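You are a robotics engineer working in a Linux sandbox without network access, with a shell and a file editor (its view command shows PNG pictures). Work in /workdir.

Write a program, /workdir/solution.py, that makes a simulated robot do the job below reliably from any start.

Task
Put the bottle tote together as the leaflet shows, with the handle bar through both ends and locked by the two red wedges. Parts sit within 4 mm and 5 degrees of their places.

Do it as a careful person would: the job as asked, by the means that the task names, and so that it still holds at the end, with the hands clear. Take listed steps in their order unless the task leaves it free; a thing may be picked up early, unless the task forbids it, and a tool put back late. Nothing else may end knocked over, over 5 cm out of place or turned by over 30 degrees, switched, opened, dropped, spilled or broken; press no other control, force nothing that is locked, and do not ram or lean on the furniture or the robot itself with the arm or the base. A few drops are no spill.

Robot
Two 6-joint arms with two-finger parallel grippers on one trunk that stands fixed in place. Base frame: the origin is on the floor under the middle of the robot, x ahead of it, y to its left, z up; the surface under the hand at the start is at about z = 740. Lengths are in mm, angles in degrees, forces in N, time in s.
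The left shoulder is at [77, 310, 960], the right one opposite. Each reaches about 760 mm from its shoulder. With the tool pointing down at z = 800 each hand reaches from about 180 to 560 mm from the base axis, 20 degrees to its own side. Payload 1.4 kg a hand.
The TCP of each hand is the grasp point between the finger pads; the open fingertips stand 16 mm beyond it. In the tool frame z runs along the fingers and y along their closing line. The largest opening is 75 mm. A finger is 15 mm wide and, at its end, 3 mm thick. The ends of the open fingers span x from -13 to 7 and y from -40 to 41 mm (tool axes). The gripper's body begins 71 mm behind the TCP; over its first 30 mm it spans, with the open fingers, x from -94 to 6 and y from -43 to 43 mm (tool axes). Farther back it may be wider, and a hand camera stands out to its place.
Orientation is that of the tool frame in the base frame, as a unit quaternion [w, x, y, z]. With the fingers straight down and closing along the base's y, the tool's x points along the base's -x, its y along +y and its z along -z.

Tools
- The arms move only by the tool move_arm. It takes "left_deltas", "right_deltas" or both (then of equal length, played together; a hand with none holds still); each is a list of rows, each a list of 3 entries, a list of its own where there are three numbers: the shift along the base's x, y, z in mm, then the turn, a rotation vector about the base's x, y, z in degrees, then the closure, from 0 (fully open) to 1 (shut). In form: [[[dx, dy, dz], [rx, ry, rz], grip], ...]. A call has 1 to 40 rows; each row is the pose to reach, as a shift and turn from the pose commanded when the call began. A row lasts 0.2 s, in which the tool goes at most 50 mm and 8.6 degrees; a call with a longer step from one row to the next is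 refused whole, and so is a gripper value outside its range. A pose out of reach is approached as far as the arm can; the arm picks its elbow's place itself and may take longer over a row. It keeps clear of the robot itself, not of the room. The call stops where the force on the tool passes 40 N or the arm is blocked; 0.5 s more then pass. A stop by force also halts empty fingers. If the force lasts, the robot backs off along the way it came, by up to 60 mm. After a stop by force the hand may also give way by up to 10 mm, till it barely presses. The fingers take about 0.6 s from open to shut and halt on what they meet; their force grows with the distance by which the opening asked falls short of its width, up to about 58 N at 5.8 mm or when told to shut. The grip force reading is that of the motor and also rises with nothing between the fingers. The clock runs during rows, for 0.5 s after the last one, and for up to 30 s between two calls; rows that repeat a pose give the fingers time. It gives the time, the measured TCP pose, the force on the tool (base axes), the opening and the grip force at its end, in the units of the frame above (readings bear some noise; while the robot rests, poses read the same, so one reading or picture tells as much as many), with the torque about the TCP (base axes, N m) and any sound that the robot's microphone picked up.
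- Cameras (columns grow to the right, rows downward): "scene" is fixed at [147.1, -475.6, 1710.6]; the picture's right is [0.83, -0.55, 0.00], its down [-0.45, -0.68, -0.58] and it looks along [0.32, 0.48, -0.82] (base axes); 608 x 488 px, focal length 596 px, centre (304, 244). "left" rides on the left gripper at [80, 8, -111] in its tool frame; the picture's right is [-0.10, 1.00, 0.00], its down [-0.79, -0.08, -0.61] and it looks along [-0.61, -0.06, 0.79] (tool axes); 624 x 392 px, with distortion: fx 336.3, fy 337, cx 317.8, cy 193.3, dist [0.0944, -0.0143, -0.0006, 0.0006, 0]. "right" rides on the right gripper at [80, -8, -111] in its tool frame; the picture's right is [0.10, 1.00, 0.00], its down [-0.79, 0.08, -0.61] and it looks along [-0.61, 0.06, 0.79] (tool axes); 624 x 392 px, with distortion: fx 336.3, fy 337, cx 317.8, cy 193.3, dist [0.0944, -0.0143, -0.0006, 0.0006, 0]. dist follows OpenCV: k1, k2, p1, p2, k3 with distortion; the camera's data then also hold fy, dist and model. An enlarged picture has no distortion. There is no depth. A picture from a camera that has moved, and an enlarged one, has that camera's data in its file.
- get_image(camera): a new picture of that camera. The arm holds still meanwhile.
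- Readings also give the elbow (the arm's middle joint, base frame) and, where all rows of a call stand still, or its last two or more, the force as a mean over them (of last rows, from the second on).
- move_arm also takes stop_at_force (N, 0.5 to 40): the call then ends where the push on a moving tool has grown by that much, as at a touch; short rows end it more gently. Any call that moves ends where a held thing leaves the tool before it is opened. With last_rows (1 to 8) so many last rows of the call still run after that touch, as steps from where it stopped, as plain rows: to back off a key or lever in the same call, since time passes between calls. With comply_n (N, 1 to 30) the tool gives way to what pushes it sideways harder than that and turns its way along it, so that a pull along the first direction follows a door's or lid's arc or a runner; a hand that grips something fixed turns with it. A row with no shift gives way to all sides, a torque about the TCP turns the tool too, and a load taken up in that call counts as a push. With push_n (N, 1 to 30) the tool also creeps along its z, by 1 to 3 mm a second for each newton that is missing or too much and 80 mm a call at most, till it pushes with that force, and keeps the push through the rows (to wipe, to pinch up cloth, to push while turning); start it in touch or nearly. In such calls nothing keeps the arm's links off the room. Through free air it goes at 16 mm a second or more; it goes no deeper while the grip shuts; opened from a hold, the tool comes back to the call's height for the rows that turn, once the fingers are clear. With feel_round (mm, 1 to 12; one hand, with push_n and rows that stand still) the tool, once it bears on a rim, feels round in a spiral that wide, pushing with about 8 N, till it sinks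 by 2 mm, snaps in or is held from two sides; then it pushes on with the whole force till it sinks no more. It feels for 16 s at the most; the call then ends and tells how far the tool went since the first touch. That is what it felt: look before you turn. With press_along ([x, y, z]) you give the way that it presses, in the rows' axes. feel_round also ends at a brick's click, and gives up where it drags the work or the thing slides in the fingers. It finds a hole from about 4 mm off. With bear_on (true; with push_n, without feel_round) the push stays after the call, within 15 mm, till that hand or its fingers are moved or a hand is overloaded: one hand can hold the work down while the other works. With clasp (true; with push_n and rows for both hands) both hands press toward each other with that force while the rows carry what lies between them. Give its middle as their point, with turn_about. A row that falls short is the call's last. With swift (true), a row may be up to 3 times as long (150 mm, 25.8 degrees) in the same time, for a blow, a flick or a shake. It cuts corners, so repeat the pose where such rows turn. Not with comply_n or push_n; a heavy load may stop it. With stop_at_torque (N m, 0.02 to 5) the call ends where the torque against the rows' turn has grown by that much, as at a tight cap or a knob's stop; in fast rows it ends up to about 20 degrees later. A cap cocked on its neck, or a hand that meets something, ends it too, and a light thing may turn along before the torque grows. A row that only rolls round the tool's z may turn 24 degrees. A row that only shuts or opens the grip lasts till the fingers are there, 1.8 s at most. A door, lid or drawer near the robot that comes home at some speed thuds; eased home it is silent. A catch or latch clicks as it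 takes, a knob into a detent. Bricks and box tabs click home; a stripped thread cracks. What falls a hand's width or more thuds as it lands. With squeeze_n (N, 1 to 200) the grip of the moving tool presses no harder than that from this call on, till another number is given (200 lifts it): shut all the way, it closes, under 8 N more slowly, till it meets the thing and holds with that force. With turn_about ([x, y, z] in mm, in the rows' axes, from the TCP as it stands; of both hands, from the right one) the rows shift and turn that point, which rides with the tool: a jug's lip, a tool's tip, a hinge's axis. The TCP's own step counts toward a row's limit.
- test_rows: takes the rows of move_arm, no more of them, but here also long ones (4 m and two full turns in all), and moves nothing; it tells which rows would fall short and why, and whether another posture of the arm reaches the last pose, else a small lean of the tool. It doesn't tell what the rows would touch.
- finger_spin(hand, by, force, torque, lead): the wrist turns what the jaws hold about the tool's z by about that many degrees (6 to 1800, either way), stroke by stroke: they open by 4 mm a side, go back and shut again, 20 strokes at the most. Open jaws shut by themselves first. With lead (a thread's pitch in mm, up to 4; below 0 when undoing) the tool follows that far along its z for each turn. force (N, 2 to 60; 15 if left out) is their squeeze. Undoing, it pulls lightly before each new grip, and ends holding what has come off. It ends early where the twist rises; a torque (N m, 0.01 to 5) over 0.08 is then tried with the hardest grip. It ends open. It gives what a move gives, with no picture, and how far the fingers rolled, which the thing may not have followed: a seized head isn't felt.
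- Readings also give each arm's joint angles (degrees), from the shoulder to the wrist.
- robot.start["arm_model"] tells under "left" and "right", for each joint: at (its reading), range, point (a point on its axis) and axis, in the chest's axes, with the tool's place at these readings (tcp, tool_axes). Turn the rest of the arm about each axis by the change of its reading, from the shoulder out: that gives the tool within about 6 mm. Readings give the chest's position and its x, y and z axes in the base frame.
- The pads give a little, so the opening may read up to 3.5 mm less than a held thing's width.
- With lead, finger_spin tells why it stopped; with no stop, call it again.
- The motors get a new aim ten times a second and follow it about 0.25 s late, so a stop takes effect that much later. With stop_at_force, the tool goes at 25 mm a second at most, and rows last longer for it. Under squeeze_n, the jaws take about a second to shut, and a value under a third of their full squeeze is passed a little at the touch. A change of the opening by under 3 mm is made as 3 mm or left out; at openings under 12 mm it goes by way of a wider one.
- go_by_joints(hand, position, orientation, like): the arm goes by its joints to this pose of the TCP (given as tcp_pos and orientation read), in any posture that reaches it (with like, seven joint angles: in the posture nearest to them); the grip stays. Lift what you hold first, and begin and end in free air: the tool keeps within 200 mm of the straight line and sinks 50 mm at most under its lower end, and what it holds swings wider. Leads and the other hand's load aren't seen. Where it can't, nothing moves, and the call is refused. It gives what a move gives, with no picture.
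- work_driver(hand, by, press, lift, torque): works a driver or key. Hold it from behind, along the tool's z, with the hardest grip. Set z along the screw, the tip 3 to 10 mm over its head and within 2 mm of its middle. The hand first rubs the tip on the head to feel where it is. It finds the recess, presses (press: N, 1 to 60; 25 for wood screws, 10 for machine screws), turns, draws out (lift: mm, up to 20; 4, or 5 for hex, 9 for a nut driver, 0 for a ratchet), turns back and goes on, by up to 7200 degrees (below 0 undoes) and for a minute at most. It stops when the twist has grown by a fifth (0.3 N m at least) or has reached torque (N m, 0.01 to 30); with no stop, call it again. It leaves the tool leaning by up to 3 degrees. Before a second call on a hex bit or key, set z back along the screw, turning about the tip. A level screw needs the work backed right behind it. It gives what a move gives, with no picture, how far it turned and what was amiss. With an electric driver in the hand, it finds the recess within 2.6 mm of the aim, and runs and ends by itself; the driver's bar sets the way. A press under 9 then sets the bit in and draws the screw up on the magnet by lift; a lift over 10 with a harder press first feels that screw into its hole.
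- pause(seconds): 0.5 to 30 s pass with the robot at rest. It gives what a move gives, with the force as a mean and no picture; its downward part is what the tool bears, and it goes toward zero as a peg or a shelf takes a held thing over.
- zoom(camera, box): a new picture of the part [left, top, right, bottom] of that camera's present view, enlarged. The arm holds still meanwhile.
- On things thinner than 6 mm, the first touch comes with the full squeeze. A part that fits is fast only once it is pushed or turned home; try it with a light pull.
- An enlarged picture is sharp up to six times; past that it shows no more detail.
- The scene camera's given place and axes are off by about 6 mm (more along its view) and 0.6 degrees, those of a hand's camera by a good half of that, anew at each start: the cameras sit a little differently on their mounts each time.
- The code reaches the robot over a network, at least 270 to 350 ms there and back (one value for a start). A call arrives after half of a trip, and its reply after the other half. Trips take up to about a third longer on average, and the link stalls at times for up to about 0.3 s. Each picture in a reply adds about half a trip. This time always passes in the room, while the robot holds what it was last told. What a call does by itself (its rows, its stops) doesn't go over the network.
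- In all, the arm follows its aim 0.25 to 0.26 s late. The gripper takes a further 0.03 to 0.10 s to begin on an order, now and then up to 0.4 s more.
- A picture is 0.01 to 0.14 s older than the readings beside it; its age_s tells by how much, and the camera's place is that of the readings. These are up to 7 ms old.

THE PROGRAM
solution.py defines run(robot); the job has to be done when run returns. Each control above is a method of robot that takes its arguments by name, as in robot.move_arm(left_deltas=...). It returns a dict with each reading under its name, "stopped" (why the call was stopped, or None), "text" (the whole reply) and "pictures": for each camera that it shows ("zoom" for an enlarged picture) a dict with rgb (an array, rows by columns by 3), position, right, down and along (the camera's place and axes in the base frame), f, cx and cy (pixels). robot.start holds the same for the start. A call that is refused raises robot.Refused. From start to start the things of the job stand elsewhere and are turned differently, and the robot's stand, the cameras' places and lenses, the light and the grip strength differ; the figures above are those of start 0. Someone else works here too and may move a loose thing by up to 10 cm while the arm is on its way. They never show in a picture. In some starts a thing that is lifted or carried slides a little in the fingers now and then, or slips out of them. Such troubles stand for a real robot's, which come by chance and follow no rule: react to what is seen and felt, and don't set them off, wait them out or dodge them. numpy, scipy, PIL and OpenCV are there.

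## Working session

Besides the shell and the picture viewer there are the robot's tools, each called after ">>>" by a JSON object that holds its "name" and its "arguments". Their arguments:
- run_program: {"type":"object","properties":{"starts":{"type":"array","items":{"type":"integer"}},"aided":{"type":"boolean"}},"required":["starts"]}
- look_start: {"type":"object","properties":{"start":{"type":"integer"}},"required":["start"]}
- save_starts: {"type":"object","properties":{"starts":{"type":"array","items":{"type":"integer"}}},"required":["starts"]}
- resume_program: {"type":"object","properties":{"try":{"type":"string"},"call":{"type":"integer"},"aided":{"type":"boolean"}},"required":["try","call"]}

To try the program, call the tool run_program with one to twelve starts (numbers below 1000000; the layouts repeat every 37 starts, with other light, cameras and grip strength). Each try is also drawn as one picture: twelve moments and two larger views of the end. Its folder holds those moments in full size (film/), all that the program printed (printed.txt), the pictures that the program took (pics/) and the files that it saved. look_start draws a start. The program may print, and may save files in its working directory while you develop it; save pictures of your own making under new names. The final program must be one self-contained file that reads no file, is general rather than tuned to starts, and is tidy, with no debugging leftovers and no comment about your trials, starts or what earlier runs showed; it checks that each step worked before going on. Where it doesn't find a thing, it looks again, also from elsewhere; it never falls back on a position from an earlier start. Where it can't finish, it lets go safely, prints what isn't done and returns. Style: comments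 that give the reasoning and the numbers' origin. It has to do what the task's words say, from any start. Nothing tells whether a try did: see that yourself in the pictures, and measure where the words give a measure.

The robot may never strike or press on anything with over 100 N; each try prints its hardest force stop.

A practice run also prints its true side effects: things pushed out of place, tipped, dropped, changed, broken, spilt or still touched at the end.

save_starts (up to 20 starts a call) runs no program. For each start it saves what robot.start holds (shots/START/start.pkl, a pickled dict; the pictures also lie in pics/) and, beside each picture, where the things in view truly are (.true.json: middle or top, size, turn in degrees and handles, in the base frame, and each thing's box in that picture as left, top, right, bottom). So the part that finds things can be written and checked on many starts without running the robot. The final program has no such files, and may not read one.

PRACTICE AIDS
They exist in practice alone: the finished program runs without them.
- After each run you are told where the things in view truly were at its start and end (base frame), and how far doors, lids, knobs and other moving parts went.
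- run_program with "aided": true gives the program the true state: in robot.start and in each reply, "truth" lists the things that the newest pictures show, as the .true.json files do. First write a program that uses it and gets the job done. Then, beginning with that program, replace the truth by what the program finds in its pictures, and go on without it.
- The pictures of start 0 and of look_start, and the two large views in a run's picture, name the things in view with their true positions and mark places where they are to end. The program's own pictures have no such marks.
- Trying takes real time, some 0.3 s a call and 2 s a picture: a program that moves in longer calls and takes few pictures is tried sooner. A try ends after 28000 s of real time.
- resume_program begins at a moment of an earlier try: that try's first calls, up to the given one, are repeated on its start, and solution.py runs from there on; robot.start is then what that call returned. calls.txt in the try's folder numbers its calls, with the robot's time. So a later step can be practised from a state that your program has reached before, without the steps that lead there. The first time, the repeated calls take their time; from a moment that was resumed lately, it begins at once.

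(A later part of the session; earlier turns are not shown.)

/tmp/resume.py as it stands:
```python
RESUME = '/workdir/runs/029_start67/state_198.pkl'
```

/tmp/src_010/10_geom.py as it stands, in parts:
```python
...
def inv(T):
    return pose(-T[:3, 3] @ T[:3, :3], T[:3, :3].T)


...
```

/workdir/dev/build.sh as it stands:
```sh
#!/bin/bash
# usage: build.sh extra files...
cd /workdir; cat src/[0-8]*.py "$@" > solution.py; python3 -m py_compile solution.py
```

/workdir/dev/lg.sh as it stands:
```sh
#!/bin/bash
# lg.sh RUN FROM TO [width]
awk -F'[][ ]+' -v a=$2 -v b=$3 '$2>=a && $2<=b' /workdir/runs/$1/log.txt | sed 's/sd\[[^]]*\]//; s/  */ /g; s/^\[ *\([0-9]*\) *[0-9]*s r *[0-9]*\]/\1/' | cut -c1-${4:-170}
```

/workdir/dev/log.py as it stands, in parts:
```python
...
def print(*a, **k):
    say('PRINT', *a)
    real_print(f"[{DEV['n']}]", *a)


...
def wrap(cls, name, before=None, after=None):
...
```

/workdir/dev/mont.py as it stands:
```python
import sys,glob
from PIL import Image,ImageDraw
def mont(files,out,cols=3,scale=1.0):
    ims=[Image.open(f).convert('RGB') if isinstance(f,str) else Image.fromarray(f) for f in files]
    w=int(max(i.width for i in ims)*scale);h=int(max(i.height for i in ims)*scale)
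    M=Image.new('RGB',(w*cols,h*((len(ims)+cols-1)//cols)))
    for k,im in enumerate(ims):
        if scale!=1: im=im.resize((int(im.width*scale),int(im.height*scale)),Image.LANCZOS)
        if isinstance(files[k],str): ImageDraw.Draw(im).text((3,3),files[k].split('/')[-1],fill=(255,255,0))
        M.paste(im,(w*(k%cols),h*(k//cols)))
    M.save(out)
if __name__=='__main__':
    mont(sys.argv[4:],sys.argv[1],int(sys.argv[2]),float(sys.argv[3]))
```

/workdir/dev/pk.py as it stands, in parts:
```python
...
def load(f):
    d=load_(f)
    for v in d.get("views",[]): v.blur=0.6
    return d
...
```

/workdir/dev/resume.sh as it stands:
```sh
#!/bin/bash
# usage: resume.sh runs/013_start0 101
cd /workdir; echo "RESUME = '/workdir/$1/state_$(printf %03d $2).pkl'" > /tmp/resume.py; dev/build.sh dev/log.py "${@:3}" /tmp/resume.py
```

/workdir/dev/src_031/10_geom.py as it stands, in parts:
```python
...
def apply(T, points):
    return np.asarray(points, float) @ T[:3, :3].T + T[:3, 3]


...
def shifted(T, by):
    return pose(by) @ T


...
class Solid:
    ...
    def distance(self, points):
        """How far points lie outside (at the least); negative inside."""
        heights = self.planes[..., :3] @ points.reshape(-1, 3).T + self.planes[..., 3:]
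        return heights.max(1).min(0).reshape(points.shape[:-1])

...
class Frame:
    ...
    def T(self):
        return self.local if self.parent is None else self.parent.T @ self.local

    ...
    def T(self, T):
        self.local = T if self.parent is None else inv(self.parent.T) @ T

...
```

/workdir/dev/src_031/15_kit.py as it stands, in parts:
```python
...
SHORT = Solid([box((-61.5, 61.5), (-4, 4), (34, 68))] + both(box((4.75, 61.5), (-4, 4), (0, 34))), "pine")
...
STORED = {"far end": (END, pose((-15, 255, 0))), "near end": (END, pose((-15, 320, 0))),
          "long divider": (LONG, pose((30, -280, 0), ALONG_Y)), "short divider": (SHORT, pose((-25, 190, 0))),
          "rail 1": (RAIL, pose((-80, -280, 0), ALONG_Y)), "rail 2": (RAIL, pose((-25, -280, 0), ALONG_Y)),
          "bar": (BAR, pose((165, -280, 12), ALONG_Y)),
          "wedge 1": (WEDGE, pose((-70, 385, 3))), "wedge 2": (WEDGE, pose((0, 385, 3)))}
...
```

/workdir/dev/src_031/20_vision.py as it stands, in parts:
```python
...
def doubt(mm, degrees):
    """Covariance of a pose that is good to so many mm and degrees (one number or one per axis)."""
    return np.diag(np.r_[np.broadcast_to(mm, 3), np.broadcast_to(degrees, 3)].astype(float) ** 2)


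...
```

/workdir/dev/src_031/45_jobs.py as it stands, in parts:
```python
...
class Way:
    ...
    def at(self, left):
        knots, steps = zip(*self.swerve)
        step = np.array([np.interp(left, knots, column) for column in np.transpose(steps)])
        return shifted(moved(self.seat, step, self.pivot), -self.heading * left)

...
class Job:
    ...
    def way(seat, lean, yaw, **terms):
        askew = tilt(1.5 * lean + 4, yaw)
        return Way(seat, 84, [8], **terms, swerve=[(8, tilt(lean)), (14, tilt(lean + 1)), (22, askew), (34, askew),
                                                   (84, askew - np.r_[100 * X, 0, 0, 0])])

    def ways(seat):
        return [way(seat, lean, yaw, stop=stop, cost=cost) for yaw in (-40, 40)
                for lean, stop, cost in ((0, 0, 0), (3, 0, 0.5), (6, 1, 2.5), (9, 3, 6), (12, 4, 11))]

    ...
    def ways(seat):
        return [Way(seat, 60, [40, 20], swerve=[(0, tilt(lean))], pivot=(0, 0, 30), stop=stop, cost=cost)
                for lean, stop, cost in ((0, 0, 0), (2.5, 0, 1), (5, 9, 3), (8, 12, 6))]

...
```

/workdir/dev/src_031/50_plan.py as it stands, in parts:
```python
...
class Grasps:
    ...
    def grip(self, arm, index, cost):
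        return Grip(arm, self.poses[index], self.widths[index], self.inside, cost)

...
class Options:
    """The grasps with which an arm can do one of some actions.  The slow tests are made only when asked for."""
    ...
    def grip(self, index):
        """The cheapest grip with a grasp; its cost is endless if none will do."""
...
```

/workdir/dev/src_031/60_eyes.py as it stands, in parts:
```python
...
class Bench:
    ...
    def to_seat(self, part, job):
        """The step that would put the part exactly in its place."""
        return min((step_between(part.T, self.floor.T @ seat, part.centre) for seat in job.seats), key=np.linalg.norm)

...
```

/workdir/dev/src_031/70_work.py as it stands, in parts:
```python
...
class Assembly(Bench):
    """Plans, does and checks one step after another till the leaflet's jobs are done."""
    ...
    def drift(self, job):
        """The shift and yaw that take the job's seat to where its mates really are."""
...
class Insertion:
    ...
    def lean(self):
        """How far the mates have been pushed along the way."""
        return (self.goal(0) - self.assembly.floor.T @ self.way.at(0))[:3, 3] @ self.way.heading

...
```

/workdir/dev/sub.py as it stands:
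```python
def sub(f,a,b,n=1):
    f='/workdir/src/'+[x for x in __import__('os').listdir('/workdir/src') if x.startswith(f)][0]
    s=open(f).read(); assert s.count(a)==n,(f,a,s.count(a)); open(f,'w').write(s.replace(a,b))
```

```bash
cd /workdir/dev && cat > t67.py <<'E'
from lib import *
for n in (167,289,404,411,496):
    s=pickle.load(open(f'../runs/031_start167/state_{n:03d}.pkl','rb'))
    print(n,'stand',s['trunk'][:3,3].round(1),'floor',s['floor'][:3,3].round(1),'lost',s['lost'],{k:apply(T,STORED[k][0].centre).round(1).tolist() for k,(T,p) in list(s['parts'].items())[:4] if p is None},[a[0]['errors'][[6,15,16,17]].round(1).tolist() for a in s['arms']])
E
python3 t67.py; cd ..; ls runs/031_start167/pics | sed -n '1,4p;150,175p' | tr '\n' ' '; sed -n 1,140p src/20_vision.py
```

```text
167 stand [-522.2  -48.7 -755.4] floor [ 0.5 -0.2 -0. ] lost [] {'far end': [0.9, 93.4, 103.4], 'near end': [0.6, -94.3, 103.5], 'long divider': [1.2, -0.7, 48.0]} [[-10.6, -0.3, -0.8, 0.2], [7.0, -0.0, 0.0, 0.0]]
289 stand [-522.2  -48.7 -755.4] floor [ 1.4 -0.3 -0. ] lost ['long divider'] {'far end': [0.7, 94.1, 103.4], 'near end': [1.1, -95.0, 103.5], 'long divider': [2.8, 0.8, 47.9]} [[-10.9, 1.6, 0.7, 0.6], [7.0, 0.3, -0.9, -0.5]]
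404 stand [-522.2  -48.7 -755.4] floor [ 1.2  0.2 -0.1] lost [] {'far end': [1.5, 94.6, 103.5], 'near end': [1.5, -94.6, 103.5], 'long divider': [4.3, 0.6, 47.3], 'short divider': [2.7, 1.1, 52.0]} [[-10.9, -0.0, -0.0, 0.0], [6.9, 0.7, -0.9, 0.5]]
411 stand [-522.2  -48.7 -755.4] floor [ 1.   0.2 -0.1] lost [] {'far end': [1.5, 94.4, 103.4], 'near end': [1.3, -94.8, 103.5], 'long divider': [4.3, 0.9, 46.6], 'short divider': [2.0, 0.8, 51.9]} [[-10.9, -0.0, 0.0, -0.0], [6.9, -0.1, -0.9, -0.3]]
496 stand [-522.2  -48.7 -755.4] floor [ 0.6 -0.6 -0.1] lost [] {'far end': [0.8, 93.7, 103.5], 'near end': [0.9, -95.3, 103.5], 'long divider': [3.9, 0.9, 47.0], 'short divider': [1.2, -0.1, 52.0]} [[-11.6, 0.0, -0.0, -0.0], [6.5, -2.2, 1.0, 0.7]]
000_left.json 000_left.png 000_right.json 000_right.png 156_left.png 157_zoom.json 157_zoom.png 160_zoom.json 160_zoom.png 161_right.json 161_right.png 162_zoom.json 162_zoom.png 163_zoom.json 163_zoom.png 165_zoom.json 165_zoom.png 166_right.json 166_right.png 167_zoom.json 167_zoom.png 168_zoom.json 168_zoom.png 171_zoom.json 171_zoom.png 172_zoom.json 172_zoom.png 173_zoom.json 173_zoom.png 176_zoom.json # ---------------------------------------------------------------------------
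# Seeing.  The edges of the modelled bodies are projected into the pictures and
# the poses of cameras and parts are adjusted till they lie on the real edges.
# ---------------------------------------------------------------------------

# Hue of each material as (log red/green, log blue/green), which shading and shadows
# hardly change, and how far it strays.
HUES = {"cherry": (0.69, -0.51, 0.23), "walnut": (0.34, -0.26, 0.17), "pine": (0.26, -0.47, 0.17),
        "red": (1.1, -0.43, 0.3), "oak": (0.39, -0.51, 0.17), "board": (0.03, -0.06, 0.17),
        "table": (-0.2, -0.29, 0.15), "robot": (0.03, -0.07, 0.17), None: (0.15, -0.2, 0.65)}


def hue(rgb):
    # The offset keeps the grain of dark pixels from turning into colour; the square undoes the cameras'
    # flattening of bright tones.
    logs = np.log(rgb + 8.0) + 0.65 * (rgb / 255) ** 2
    return logs[..., (0, 2)] - logs[..., 1:2]


def looks_of(bodies, which):
    return np.array([HUES[body.solid.material] for body in bodies] + [HUES[None]])[which]


class Camera(Frame):
    def __init__(self, name, T, parent=None, picture=None):
        super().__init__(T, parent)
        self.name, self.tint = name, np.zeros(2)
        self.whole = picture and View(self, picture)

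    def window(self, points):
        """The box of the picture's shape that takes in the points; None if their middle is out of sight."""
        view = self.whole
        pixels, depth = view.project(points)
        if depth.min() < 20 or not view.shows(pixels.mean(0), 10):
            return None
        low, high = np.clip(view.raw(pixels).min(0), 0, view.size), np.clip(view.raw(pixels).max(0), 0, view.size)
        half = view.size / 2 * np.clip(((high - low) / view.size).max(), 1 / 6, 1)  # sharp up to six times
        middle = np.clip((low + high) / 2, half, view.size - half)
        return [int(edge) for edge in np.r_[middle - half, middle + half]]


class View:
    """One picture of a camera.  Pixels are those of an ideal pinhole; the lens is undone on reading."""

    blur = 0.2  # mm by which the parts' eased corners shift their edges

    def __init__(self, camera, picture, screens=()):
        self.picture = picture
        self.screens = list(screens)  # the robot's own bodies, which may be in the way
        self.camera, self.f, self.fy = camera, picture["f"], picture.get("fy", picture["f"])
        self.middle = np.array([picture["cx"], picture["cy"]])
        self.lens = picture.get("dist")
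        self.rgb = cv2.GaussianBlur(picture["rgb"].astype(np.float32), (0, 0), 0.7)
        self.size = np.array(self.rgb.shape[1::-1])

    def frozen(self):
        """A copy that stays true when the robot moves on, to the 0.6 mm to which its camera was placed."""
        view = copy.copy(self)
        view.blur = 0.6
        view.camera = Camera(self.camera.name, self.camera.T)
        view.camera.tint = self.camera.tint
        view.screens = [Body(body.name, body.solid, body.T) for body in self.screens]
        return view

    def project(self, points):
        seen = apply(inv(self.camera.T), points)
        return self.middle + self.f * seen[..., :2] / np.maximum(seen[..., 2:], 1e-6), seen[..., 2]

    def rays(self, pixels):
        """Directions of the pixels, scaled to a depth of one."""
        flat = (np.reshape(pixels, (-1, 2)) - self.middle) / self.f
        return np.c_[flat, np.ones(len(flat))] @ self.camera.T[:3, :3].T

    def raw(self, pixels):
        """Where the pixels lie in the picture as taken (OpenCV's lens model)."""
        if self.lens is None:
            return pixels
        x, y = np.moveaxis(np.clip((pixels - self.middle) / self.f, -1.3, 1.3), -1, 0)
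        k1, k2, p1, p2, k3 = self.lens[:5]
        r2 = x * x + y * y
        swell = 1 + r2 * (k1 + r2 * (k2 + r2 * k3))
        return self.middle + np.stack([self.f * (x * swell + 2 * p1 * x * y + p2 * (r2 + 2 * x * x)),
                                       self.fy * (y * swell + 2 * p2 * x * y + p1 * (r2 + 2 * y * y))], -1)

    def shows(self, pixels, border=4):
        raw = self.raw(pixels)
        return ((raw > border) & (raw < self.size - border)).all(-1)

    def colours(self, pixels):
        grid = (self.raw(pixels).reshape(len(pixels), -1, 2) - 0.5).astype(np.float32)
        return cv2.remap(self.rgb, grid, None, cv2.INTER_LINEAR,
                         borderMode=cv2.BORDER_REPLICATE).reshape(*pixels.shape[:-1], 3)


class Marks:
    """Short stretches of the bodies' edges that a view should show, and the edges found near them."""

    LENGTH = 22  # px: long enough to average out grain, short enough to stand a few degrees of turn
    KEPT = 6     # candidate edges per stretch
    EASING = 0.58  # mm: the radius to which the parts' edges are rounded, as measured in enlarged pictures

    def __init__(self, view, bodies, wanted):
        self.view, self.bodies = view, bodies + view.screens
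        bodies = self.bodies
        chosen = [body.solid.edges[:None if body in wanted else 0] for body in bodies]
        ends, edge = self._cut(np.concatenate([apply(body.T, edges) for body, edges in zip(bodies, chosen)]))
        owner = np.repeat(np.arange(len(bodies)), list(map(len, chosen)))[edge]
        mitre = np.concatenate([body.solid.mitres[:len(edges)] @ body.T[:3, :3].T
                                for body, edges in zip(bodies, chosen)])[edge]
        pixels, depth = view.project(ends)
        span = pixels[:, 1] - pixels[:, 0]
        across = unit(span[:, ::-1] * (-1, 1))
        # Rays on both sides of a stretch, near both of its ends, tell whether it shows and between what.
        probes = (pixels.mean(1)[:, None, None] + np.array([-0.35, 0.35])[:, None, None] * span[:, None, None]
                  + np.array([-1.2, 1.2])[:, None] * across[:, None, None])
        reach, which, normal = cast(view.camera.T[:3, 3], view.rays(probes), bodies)
        reach, which, normal = reach.reshape(-1, 2, 2), which.reshape(-1, 2, 2), normal.reshape(-1, 2, 2, 3)
        own_depth = depth @ np.array([[0.85, 0.15], [0.15, 0.85]])
        slack = (1 + 5 * own_depth / view.f)[..., None]
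        gap = reach - own_depth[..., None]
        shown = ((gap > -slack).all((1, 2)) & ((gap < slack) & (which == owner[:, None, None])).any(2).all(1)
                 & (which[:, 0] == which[:, 1]).all(1))
        # Between like faces of one material there is next to nothing to see.
        looks = looks_of(bodies, which[:, 0])
        alike = (looks[:, 0] == looks[:, 1]).all(1)
        shown &= ~(alike & ((normal[:, 0, 0] * normal[:, 0, 1]).sum(1) > 0.9))
        self.owner, self.point, self.looks = owner[shown], ends.mean(1)[shown], looks[shown]
        self.pixel, self.span, self.across = pixels.mean(1)[shown], span[shown], across[shown]
        self.depth, self.alike = depth.mean(1)[shown], alike[shown]
        # push: px across the stretch per mm of its shift in the world.
        flat = (self.pixel - view.middle) / view.f
        self.push = np.c_[self.across, -(self.across * flat).sum(1)] @ view.camera.T[:3, :3].T
        self.push *= (view.f / self.depth)[:, None]
        self.scale = np.linalg.norm(self.push, axis=1)
        # A rounded edge shows where the line of sight grazes it or, between two visible faces, at its middle.
        mitre = mitre[shown]
        out = (mitre * unit(self.push)).sum(1)
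        seen = np.where(np.abs(out) > 1, np.sign(out), (unit(mitre) * unit(self.push)).sum(1))
        self.pixel += self.across * (self.EASING * (seen - out) * self.scale)[:, None]
```

```bash
cd /workdir && grep -n "def step_between" -A10 src/10_geom.py && grep -n "to_seat\|joints" src/*.py | grep -v '"""\|#' | cut -c1-170 && sed -n '/^def seek/,$p' src/20_vision.py src/25_search.py | head -50
```

```text
65:def step_between(A, B, pivot=None):
66-    """The step for which moved(A, step, pivot) is B."""
67-    pivot = A[:3, 3] if pivot is None else np.asarray(pivot, float)
68-    D = B @ inv(A)
69-    return np.r_[apply(D, pivot) - pivot, turn_of(D)]
70-
71-
72-def between(A, B, count):
73-    """count evenly spaced poses on the straight way from A to B, B being the last."""
74-    step = step_between(A, B)
75-    return [moved(A, step * (k + 1) / count) for k in range(count)]
src/10_geom.py:3:The joints have 1.5 mm of play, while the arms are soft and their readings are millimetres and degrees off.  So all
src/45_jobs.py:41:    def __init__(self, name, solid, seat, ways, joints):
src/45_jobs.py:42:        self.name, self.solid, self.joints = name, solid, joints
src/60_eyes.py:45:    def to_seat(self, part, job):
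src/60_eyes.py:149:                pull = self.to_seat(job.part, job) * (0.2, 0.2, 0.6, 0.2, 0.2, 0.2)
src/70_work.py:23:            righting = self.to_seat(part, job) * (0, 0, 0, 1, 1, 0)
src/70_work.py:286:        for solid, point, axes in job.joints:
src/70_work.py:323:        step = self.to_seat(part, job) / (2 if self.holder else 1)
src/70_work.py:411:    Each small move ends about 0.5 mm off by chance, and the joints allow 0.75 mm.  So the part is lined up
src/70_work.py:417:        self.mates = list({assembly.mate(solid, point) for solid, point, _ in job.joints} - {assembly.floor})
src/70_work.py:423:        joints = np.array([point for _, point, _ in self.job.joints], float)
src/70_work.py:424:        gaps = self.part.solid.distance(apply(inv(self.way.at(left)), joints))
src/70_work.py:425:        joints = joints[gaps < gaps.min() + 80]
src/70_work.py:426:        corners, middle = apply(self.way.at(left), self.part.solid.corners), joints.mean(0)
src/70_work.py:427:        return np.vstack([ball(point, 45) for point in joints] + [middle + np.clip(corners - middle, -110, 110)])
def seek(part, spread, views, bodies, loose=None, thorough=False):
    """Fit a part, while the loose frames ({frame: covariance}) give way.  As long as its edges don't bear the
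    result out, search on: more widely, with the part turned over or rolled, along the direction that is least
    borne out, and sunk, swung round or both in the fingers.  thorough: its believed pose counts for little."""
    loose = loose or {}
    starts, believed = {frame: frame.local for frame in [*loose, part]}, part.T
    pads = (part.parent or part).T @ pose(6 * Z)  # about which a held part can swing

    def attempt(T, spread):
        for frame, local in starts.items():
            frame.local = local
        part.T = T
        fit = Fit(views, bodies, {**loose, part: spread}, None if loose else [part])
        # An edge that is missed tells as much against a pose as one that is found tells for it.
        fit.score = 2 * fit.support([part])[0] - fit.sought([part])
        fit.score -= min(np.linalg.norm(step_between(believed, part.T)) ** 0.5, 7)
        if part.parent and not thorough:
            # From one look to the next a load may sink or swing, but nothing moves it sideways in the fingers.
            fit.score -= 3 * np.linalg.norm(step_between(part.parent.T @ starts[part], part.T, pads[:3, 3])[:2])
        fit.poses, fit.pose = {frame: frame.local for frame in starts}, part.T
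        fit.weak_way, weakest = fit.weakest(part)
        fit.doubtful = weakest < 0.6 or fit.support([part])[1] < 0.8
        return fit

    def rolled(T, degrees):
        return moved(T, np.r_[0, 0, 0, degrees * T[:3, 0]], apply(T, part.pivot)), doubt(2.5, 3)

    best = attempt(believed, spread)
    slides = ["sunk", "swung", "both"] if part.parent and thorough else []
    for stage in ["wider", "turned over", "rolled", "lengthwise", "weak way"] + slides:
        if best.doubtful or thorough and stage in ("turned over", "lengthwise"):
            T, middle, near = best.pose, apply(best.pose, part.pivot), doubt(2.5, 1.5)
            # A rail's end and notch look alike when it is off by 14 or 28 mm.
            shifts = np.outer((7, 14, 21, 28, 38), (1, -1)).ravel()
            trials = {"wider": [(believed, factor * spread) for factor in (6, 6, 20, 20)],
                      "lengthwise": [(shifted(T, mm * T[:3, 0]), near) for mm in shifts],
                      "weak way": [(moved(T, mm * best.weak_way, middle), near) for mm in shifts[:6]],
                      # Only a notch tells which way up a divider is; so the outcome is turned back and fitted too.
                      "turned over": (rolled(part.T if back else T, 180) for back in (0, 1) if part.solid in NOTCHES),
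                      "rolled": [rolled(T, degrees) for degrees in (90, 30, -30, 15, -15) if part.solid in (RAIL, BAR)],
                      "sunk": [(shifted(believed, -mm * Z), near) for mm in range(10, 51, 10)],
                      "swung": [(moved(believed, np.r_[0, 0, 0, angle * pads[:3, 1]], pads[:3, 3]), 3 * spread)
                                for angle in range(-90, 91, 15)]}
            if stage == "both":
                trials[stage] = [(guess, 6 * spread) for guess in likely_holds(part, believed, pads, views, bodies)]
            rival = max((attempt(*trial) for trial in trials[stage]), key=lambda fit: fit.score, default=best)
            # Scores scatter by a few points: a pose that leaves the doubt standing has to win by much more.
            best = rival if rival.score > best.score + (10 if rival.doubtful else 2) else best
    for frame, local in best.poses.items():
        frame.local = local
```

```bash
cd /workdir && python3 - <<'E'
import sys; sys.path.insert(0,'dev')
from sub import sub
sub('70','''        """Within 3 mm and 3.5 degrees, which leaves some of the 4 and 5 allowed for what the pictures may be off.
        Twice that will do while a hand holds the next part, which may be making this one lean."""
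        step = self.to_seat(part, job) / (2 if self.holder else 1)
        return part.parent is None and np.linalg.norm(step[:3]) < 3 and np.linalg.norm(step[3:]) < 3.5
''','''        """Within 3 mm and 3.5 degrees, which leaves some of the 4 and 5 allowed for what the pictures may be off.
        Twice that will do while a hand holds the next part, which may be making this one lean."""
        shift, turn = self.to_seat(part, job).reshape(2, 3) / (2 if self.holder else 1)
        # The joints themselves leave no room to the side: there, up to 3 mm more are put down to the pictures.
        at_joints = shift + np.cross(np.radians(turn), job.points.mean(0) - part.centre)
        shift -= np.clip(at_joints, -3, 3) * (job.ways[0].heading == 0)
        return part.parent is None and np.linalg.norm(shift) < 3 and np.linalg.norm(turn) < 3.5
''')
sub('45','''        self.name, self.solid, self.joints = name, solid, joints
''','''        self.name, self.solid, self.joints = name, solid, joints
        self.points = np.array([point for _, point, _ in joints], float)
''')
sub('70','''        joints = np.array([point for _, point, _ in self.job.joints], float)
        gaps = self.part.solid.distance(apply(inv(self.way.at(left)), joints))
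        joints = joints[gaps < gaps.min() + 80]
''','''        gaps = self.part.solid.distance(apply(inv(self.way.at(left)), self.job.points))
        joints = self.job.points[gaps < gaps.min() + 80]
''')
sub('70','''        """Push a little beyond the stop; whether the part is there.  The more pushes it has withstood, the
        more of what seems to be left is put down to the pictures."""''','''        """Push a little beyond the stop; whether the part can be let go.  The more pushes it has withstood, the
        more of what seems to be left is put down to the pictures.  After four, it is probably a finger that has
        met something, and a part that is well into its joints is left to slide home by its weight."""''')
sub('70','''        return self.left < stop + min(1 + 0.75 * self.misses, 3.25)
''','''        return self.left < max(stop + min(1 + 0.75 * self.misses, 3.25), (self.way.gates[-1] - 6) * (self.misses > 3))
''')
sub('70','''        seat, across = self.drift(job) @ way.seat, arm.T[:3, 1]
''','''        seat, across, drop = self.drift(job) @ way.seat, arm.T[:3, 1], max(insertion.left, way.stop) * way.bottoms
''')
sub('70','doubt((1.5, 1.5, 1 + way.stop), 2))','doubt((1.5, 1.5, 1 + drop), 2))')
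E
awk 'length>120' src/*.py; dev/resume.sh runs/031_start167 289
```

```text
(no output)
```

>>> {"name": "resume_program", "arguments": {"try": "031_start167", "call": 289}}

```text
start 167: the program ran to its end; ended at 2237 s after 552 calls; force stops 0; side effects: none; picture: runs/032_start167/film.png
truly, at the start (base frame, mm): tote end middle [510.0, 370.0, 849.0], turned 0.0 degrees; tote end middle [510.0, 305.0, 849.0], turned 0.0 degrees; long divider middle [555.0, -230.0, 793.0], turned -90.0 degrees; short divider middle [500.0, 240.0, 789.0], turned 0.0 degrees; side rail middle [445.0, -230.0, 775.0], turned -90.0 degrees; side rail middle [607.0, -279.0, 775.0], turned 96.0 degrees; handle bar middle [690.0, -230.0, 778.0], turned -90.0 degrees; tusk wedge middle [455.0, 435.0, 790.0], turned 0.0 degrees; tusk wedge middle [525.0, 435.0, 790.0], turned 0.0 degrees
truly, at the end (base frame, mm): tote end middle [526.0, -45.0, 859.0], turned 0.0 degrees; tote end middle [526.0, 143.0, 859.0], turned 0.0 degrees; long divider middle [527.0, 49.0, 803.0], turned 90.0 degrees; short divider middle [527.0, 49.0, 807.0], turned 2.0 degrees; side rail middle [595.0, 50.0, 833.0], turned -90.0 degrees; side rail middle [458.0, 49.0, 833.0], turned -90.0 degrees; handle bar middle [526.0, 48.0, 926.0], turned -90.0 degrees; tusk wedge middle [526.0, -59.0, 939.0], turned -2.0 degrees; tusk wedge middle [527.0, 155.0, 939.0], turned 0.0 degrees
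[394] the long divider has slid in the fingers
[656] the bar has slid in the fingers
[660] the bar has moved
[677] the bar has slid in the fingers
```

```bash
cd /workdir && dev/lg.sh 032_start167 289 560 170 | grep -v " look \|advance\| left [0-9-]\|watcher" | head -50
```

```text
290 spot long divider False 1 [ 2.8 0.8 47.9] yaw -90.5 up [1.8 0.6] 
291 spot long divider False 2 [ 2.8 0.8 47.9] yaw -90.5 up [1.8 0.6] 
294 spot long divider True 4 [ -0.9 59. 127. ] yaw 61.4 up [-2.6 56.1] 
295 spot long divider True 5 [ -3.4 58.7 123. ] yaw 70.2 up [-2.2 56.2] 
296 spot long divider True 6 [ -1. 63.9 106.8] yaw 78.9 up [-2.2 55.7] 
297 spot long divider True 7 [ 1.1 63.9 96.2] yaw 81.9 up [ 3.4 -55.6] 
298 spot long divider True 8 [ 1.6 63.9 94.9] yaw 81.1 up [ 3. -55.6] 
311 FOLLOWED near end [ 1.1 -111.4 103.2] yaw -0.0 up [ -0. -10.5] 
312 spot short divider True 3 [-192.1 -86.6 27.1] yaw -90.5 up [0.1 0.1] 
312 end TAKE right near end cost 1.8 act 0.0 at [-19. 0. 118.] z [0.94, 0.0, -0.34] x [-0.3 0. -0.9] open 34 back 60.0
322 gripped 11.6 of 12.0 lag [ 0. 0. 0.1 0.2 -0. 0.1]
322 lifted near end bottom 10.4
322 end PUT right near end cost 1.9 act 0.0 at [-19. 0. 118.] z [0.94, -0.0, -0.34] x [-0.3 -0. -0.9] open 29 back 60.0
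345 spot long divider False 3 [ 1.6 63.9 94.9] yaw 81.1 up [ 3. -55.6] 
353 spot long divider True 6 [-192.3 -87.1 23.5] yaw -0.4 up [-0.1 0. ] 
353 long divider TAKE right long divider cost 2.3 act 0.0 at [48. 0. 17.] z [0.5, 0.0, 0.87] x [-0.9 0. 0.5] open 30 back 75.0
361 gripped 7.3 of 8.0 lag [-0. -0.1 0. 0.1 -0.1 -0.1]
364 lifted long divider bottom 83.6
364 long divider PASS left long divider cost 6.2 act 2.5 at [52. 0. 81.] z [0.0, 0.0, -1.0] x [ 1. -0. 0.] open 24 back 60.0
379 gripped 7.3 of 8.0 lag [-0.1 -0.2 0.2 -0. 0.1 0. ]
384 spot far end True 1 [ 1. 93.5 103.6] yaw 0.2 up [0.1 0.2] 
385 spot far end True 2 [ 1. 93.5 103.5] yaw 0.2 up [0.1 0.2] 
386 spot far end True 3 [ 1. 93.5 103.5] yaw 0.2 up [0.1 0.2] 
387 spot far end True 4 [ 1. 93.5 103.5] yaw 0.2 up [0.1 0.2] 
387 long divider PUT left long divider cost 5.9 act 2.5 at [52. -0. 81.] z [0.0, 0.0, -1.0] x [ 1. -0. 0.] open 24 back 45.0
394 PRINT the long divider has slid in the fingers
400 long divider PASS right None cost 1.0 act 0.0 at [-77. 0. 5.] z [0.94, 0.0, 0.34] x [ 0.3 0. -0.9] open 24 back 60
417 gripped 7.6 of 8.0 lag [-0. -0.1 0. -0. -0. -0.1]
421 long divider PASS left long divider cost 6.4 act 2.5 at [-52. 0. 81.] z [0.0, 0.0, -1.0] x [-1. 0. -0.] open 24 back 60.0
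437 gripped 7.0 of 8.0 lag [ 0. -0.3 0.2 -0.2 -0.1 -0.1]
441 long divider PUT left long divider cost 5.9 act 2.5 at [-52. -0. 81.] z [0.0, 0.0, -1.0] x [-1. 0. -0.] open 24 back 60.0
480 spot short divider True 3 [-151. -125.9 -2.9] yaw 167.7 up [-12.2 -56. ] 
480 short divider TAKE right short divider cost 3.8 act 0.0 at [ 14. -11. 34.] z [-0.34, 0.94, 0.0] x [ 0.9 0.3 -0. ] open 75 back 60.0
488 gripped 67.0 of 68.0 lag [-0.1 -0.1 0. 0.1 0.1 -0. ]
490 lifted short divider bottom 116.7
490 short divider PASS left short divider cost 2.3 act 0.0 at [-40. 0. 45.] z [0.87, 0.0, -0.5] x [-0.5 0. -0.9] open 24 back 75.0
505 gripped 7.3 of 8.0 lag [ 0. -0.1 -0.1 0.1 -0.1 0.1]
510 short divider PUT left short divider cost 2.3 act 0.0 at [-40. 0. 45.] z [0.87, -0.0, -0.5] x [-0.5 0. -0.9] open 24 back 75.0
549 rail TAKE right rail 1 cost 6.0 act 0.0 at [120. 0. 36.] z [-0.77, -0.0, -0.64] x [-0.6 0. 0.8] open 32 back 60.0
557 gripped 8.9 of 10.0 lag [ 0. -0. -0.3 0.2 -0. -0.1]
560 lifted rail 1 bottom 34.6
560 rail PUT right rail 1 cost 6.2 act 0.0 at [121. -1. 37.] z [-0.77, 0.0, -0.64] x [-0.6 0. 0.8] open 26 back 60.0
```

```bash
cd /workdir && python3 dev/mont.py /tmp/m.png 1 0.8 runs/031_start167/L282.jpg runs/031_start167/L289.jpg; python3 -c "
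from PIL import Image; print(Image.open('/tmp/m.png').size)"
```

```text
(1497, 1254)
```

View /tmp/m.png

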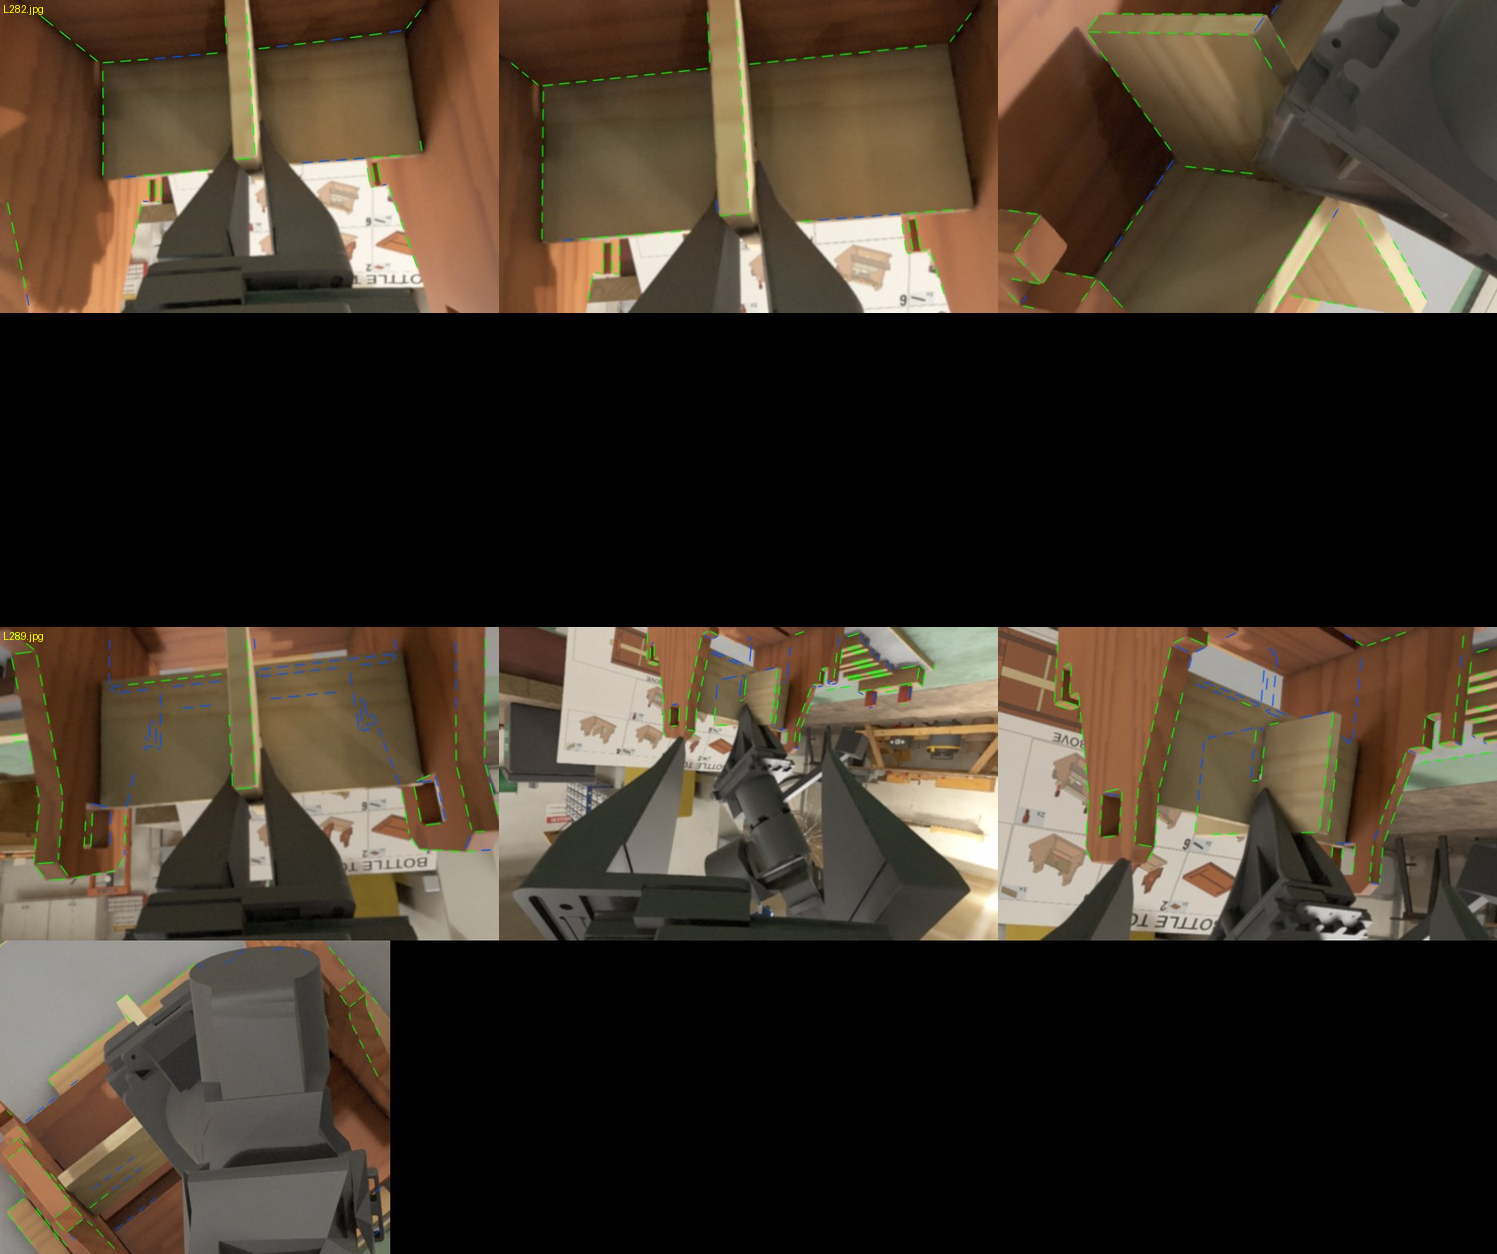

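```bash
cd /workdir && cat > dev/cut4.py <<'E'


wrap(Assembly, '__init__', after=lambda self, r, *a: self.jobs.__delitem__(slice(4, None)))
Assembly.inspect = lambda self: None
E
cat > dev/shift.py <<'E'


# test: grasp the short divider 8 mm nearer to its middle than planned
_take = Assembly.take_up
def take_up(self, grip):
    if grip.action.part.solid is SHORT:
        grip.grasp = shifted(grip.grasp, -np.sign(grip.grasp[0, 3]) * 9.5 * X)
    _take(self, grip)
Assembly.take_up = take_up
_held = Options.__init__
def opt(self, arm, grasps, actions, degrees=3, mm=1):
    _held(self, arm, grasps, actions, degrees, mm)
Options.__init__ = opt
E
dev/resume.sh runs/031_start167 167 dev/cut4.py
```

```text
(no output)
```

>>> {"name": "resume_program", "arguments": {"try": "031_start167", "call": 167}}

```text
start 167: the program ran to its end; ended at 571 s after 50 calls; force stops 0; side effects: none; picture: runs/033_start167/film.png
truly, at the start (base frame, mm): tote end middle [510.0, 370.0, 849.0], turned 0.0 degrees; tote end middle [510.0, 305.0, 849.0], turned 0.0 degrees; long divider middle [555.0, -230.0, 793.0], turned -90.0 degrees; short divider middle [500.0, 240.0, 789.0], turned 0.0 degrees; side rail middle [445.0, -230.0, 775.0], turned -90.0 degrees; side rail middle [607.0, -279.0, 775.0], turned 96.0 degrees; handle bar middle [690.0, -230.0, 778.0], turned -90.0 degrees; tusk wedge middle [455.0, 435.0, 790.0], turned 0.0 degrees; tusk wedge middle [525.0, 435.0, 790.0], turned 0.0 degrees
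truly, at the end (base frame, mm): tote end middle [526.0, -45.0, 859.0], turned 0.0 degrees; tote end middle [526.0, 144.0, 859.0], turned 0.0 degrees; long divider middle [527.0, 51.0, 803.0], turned -90.0 degrees; short divider middle [527.0, 50.0, 807.0], turned 0.0 degrees; side rail middle [445.0, -230.0, 775.0], turned -90.0 degrees; side rail middle [607.0, -279.0, 775.0], turned 96.0 degrees; handle bar middle [690.0, -230.0, 778.0], turned -90.0 degrees; tusk wedge middle [455.0, 435.0, 790.0], turned 0.0 degrees; tusk wedge middle [525.0, 435.0, 790.0], turned 0.0 degrees
```

```bash
cd /workdir && dev/lg.sh 033_start167 167 230 170 | grep -v " look " | tail -22; python3 dev/t41.py 033_start167 25 50 | grep "left" | cut -c1-110 | tail -12; grep -n "def holds" -B1 -A3 src/45_jobs.py | head; sed -n 88,112p src/10_geom.py >/dev/null
```

```text
173 left 86.3 astray 12.6 mates [ 1. -0.4 47.8] [-0.2 -0.1]
174 advance [73] -> left 71.4 astray 0.5
177 left 71.5 astray 2.0 mates [ 1. -0.3 47.9] [ 0. -0.1]
178 advance [71] -> left 68.5 astray 0.7
179 advance [70 62] -> left 60.3 astray 0.9
182 left 60.2 astray 1.0 mates [ 0.9 -0.2 47.9] [-0.1 -0.1]
183 advance [39] -> left 37.7 astray 1.0
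186 left 37.6 astray 1.0 mates [ 1. -0.2 48. ] [-0.1 0. ]
187 advance [36 28] -> left 26.9 astray 0.9
190 left 26.5 astray 1.0 mates [ 1. -0.2 48. ] [-0.2 0.1]
191 advance [-3] -> left 9.3 astray 0.4
194 left 9.3 astray 1.1 mates [ 1.5 -0.3 48.1] [0.4 0.1]
195 advance [12.3] -> left 10.8 astray 1.2
196 advance [-4] -> left 8.8 astray 1.4
199 left 8.4 astray 1.3 mates [ 1.7 0. 48. ] [0.9 0. ]
200 advance [11.4] -> left 9.6 astray 1.3
201 advance [-5] -> left 8.3 astray 1.5
204 left 8.2 astray 1.1 mates [ 1.5 0.2 48. ] [1. 0.1]
205 advance [11.2] -> left 11.6 astray 1.3
206 advance [-6] -> left 7.5 astray 1.3
209 left 7.6 astray 1.3 mates [ 1.6 0.3 48. ] [1.2 0.1]
217 END
28 left 3 rows; t 532.3 tcp [511.3, 52.3, 834.3] F [0.5, 1.3, -1.3] M [0.0, -0.04, 0.03] open 7.3 joints [33.8
29 left 10 rows; t 535.1 tcp [511.8, 52.7, 832.2] F [-4.0, 0.8, 5.6] M [0.04, 0.13, 0.06] open 7.3 joints [33.
33 left 3 rows; t 539.0 tcp [511.8, 52.8, 833.3] F [-0.4, 0.5, -1.9] M [0.04, -0.01, 0.04] open 7.3 joints [33
34 left 10 rows; t 541.9 tcp [511.8, 53.2, 831.6] F [-4.4, 0.8, 6.6] M [0.02, 0.17, 0.14] open 7.3 joints [33.
38 left 3 rows; t 545.8 tcp [512.2, 53.2, 835.3] F [-0.8, 0.1, -1.3] M [0.02, 0.03, 0.1] open 7.3 joints [33.8
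39 left 6 rows; t 547.8 tcp [512.1, 53.2, 831.2] F [-5.8, 2.3, 8.6] M [-0.05, 0.24, 0.21] open 7.3 joints [33.
43 left 2 rows; t 551.5 tcp [511.8, 53.3, 831.5] F [-0.3, -0.7, 0.8] M [0.05, 0.04, 0.07] open 7.3 joints [33.
44 left 2 rows; t 553.0 tcp [512.0, 53.2, 831.0] F [-1.7, -0.5, 1.2] M [0.01, -0.01, 0.03] open 24.3 joints [3
45 left 11 rows; t 556.0 tcp [460.8, 55.8, 884.9] F [0.3, -0.4, -0.1] M [-0.02, -0.03, 0.01] open 24.3 joints 
49 left 29 rows; t 565.3 tcp [183.4, 532.1, 1040.5] F [0.9, 1.2, -0.1] M [0.01, 0.01, 0.02] open 24.3 joints [
25-
26:    def holds(self, part):
27-        """Whether the part is in its joints on this way, or just before them."""
28-        return any(np.abs(misplacement(part, self.at(left))).max() < 25 + part.solid.size[2] / 12
29-                   for left in np.arange(0, self.gates[0] - 5, 10))
--
48-
49:    def holds(self, part):
50-        return any(way.holds(part) for way in self.ways)
51-
```

```bash
cd /workdir && rm dev/shift.py && dev/build.sh dev/log.py && cp -r src dev/src_034 && df -h /workdir | tail -1
```

```text
/dev/vda        252G   21G   61G  25% /
```

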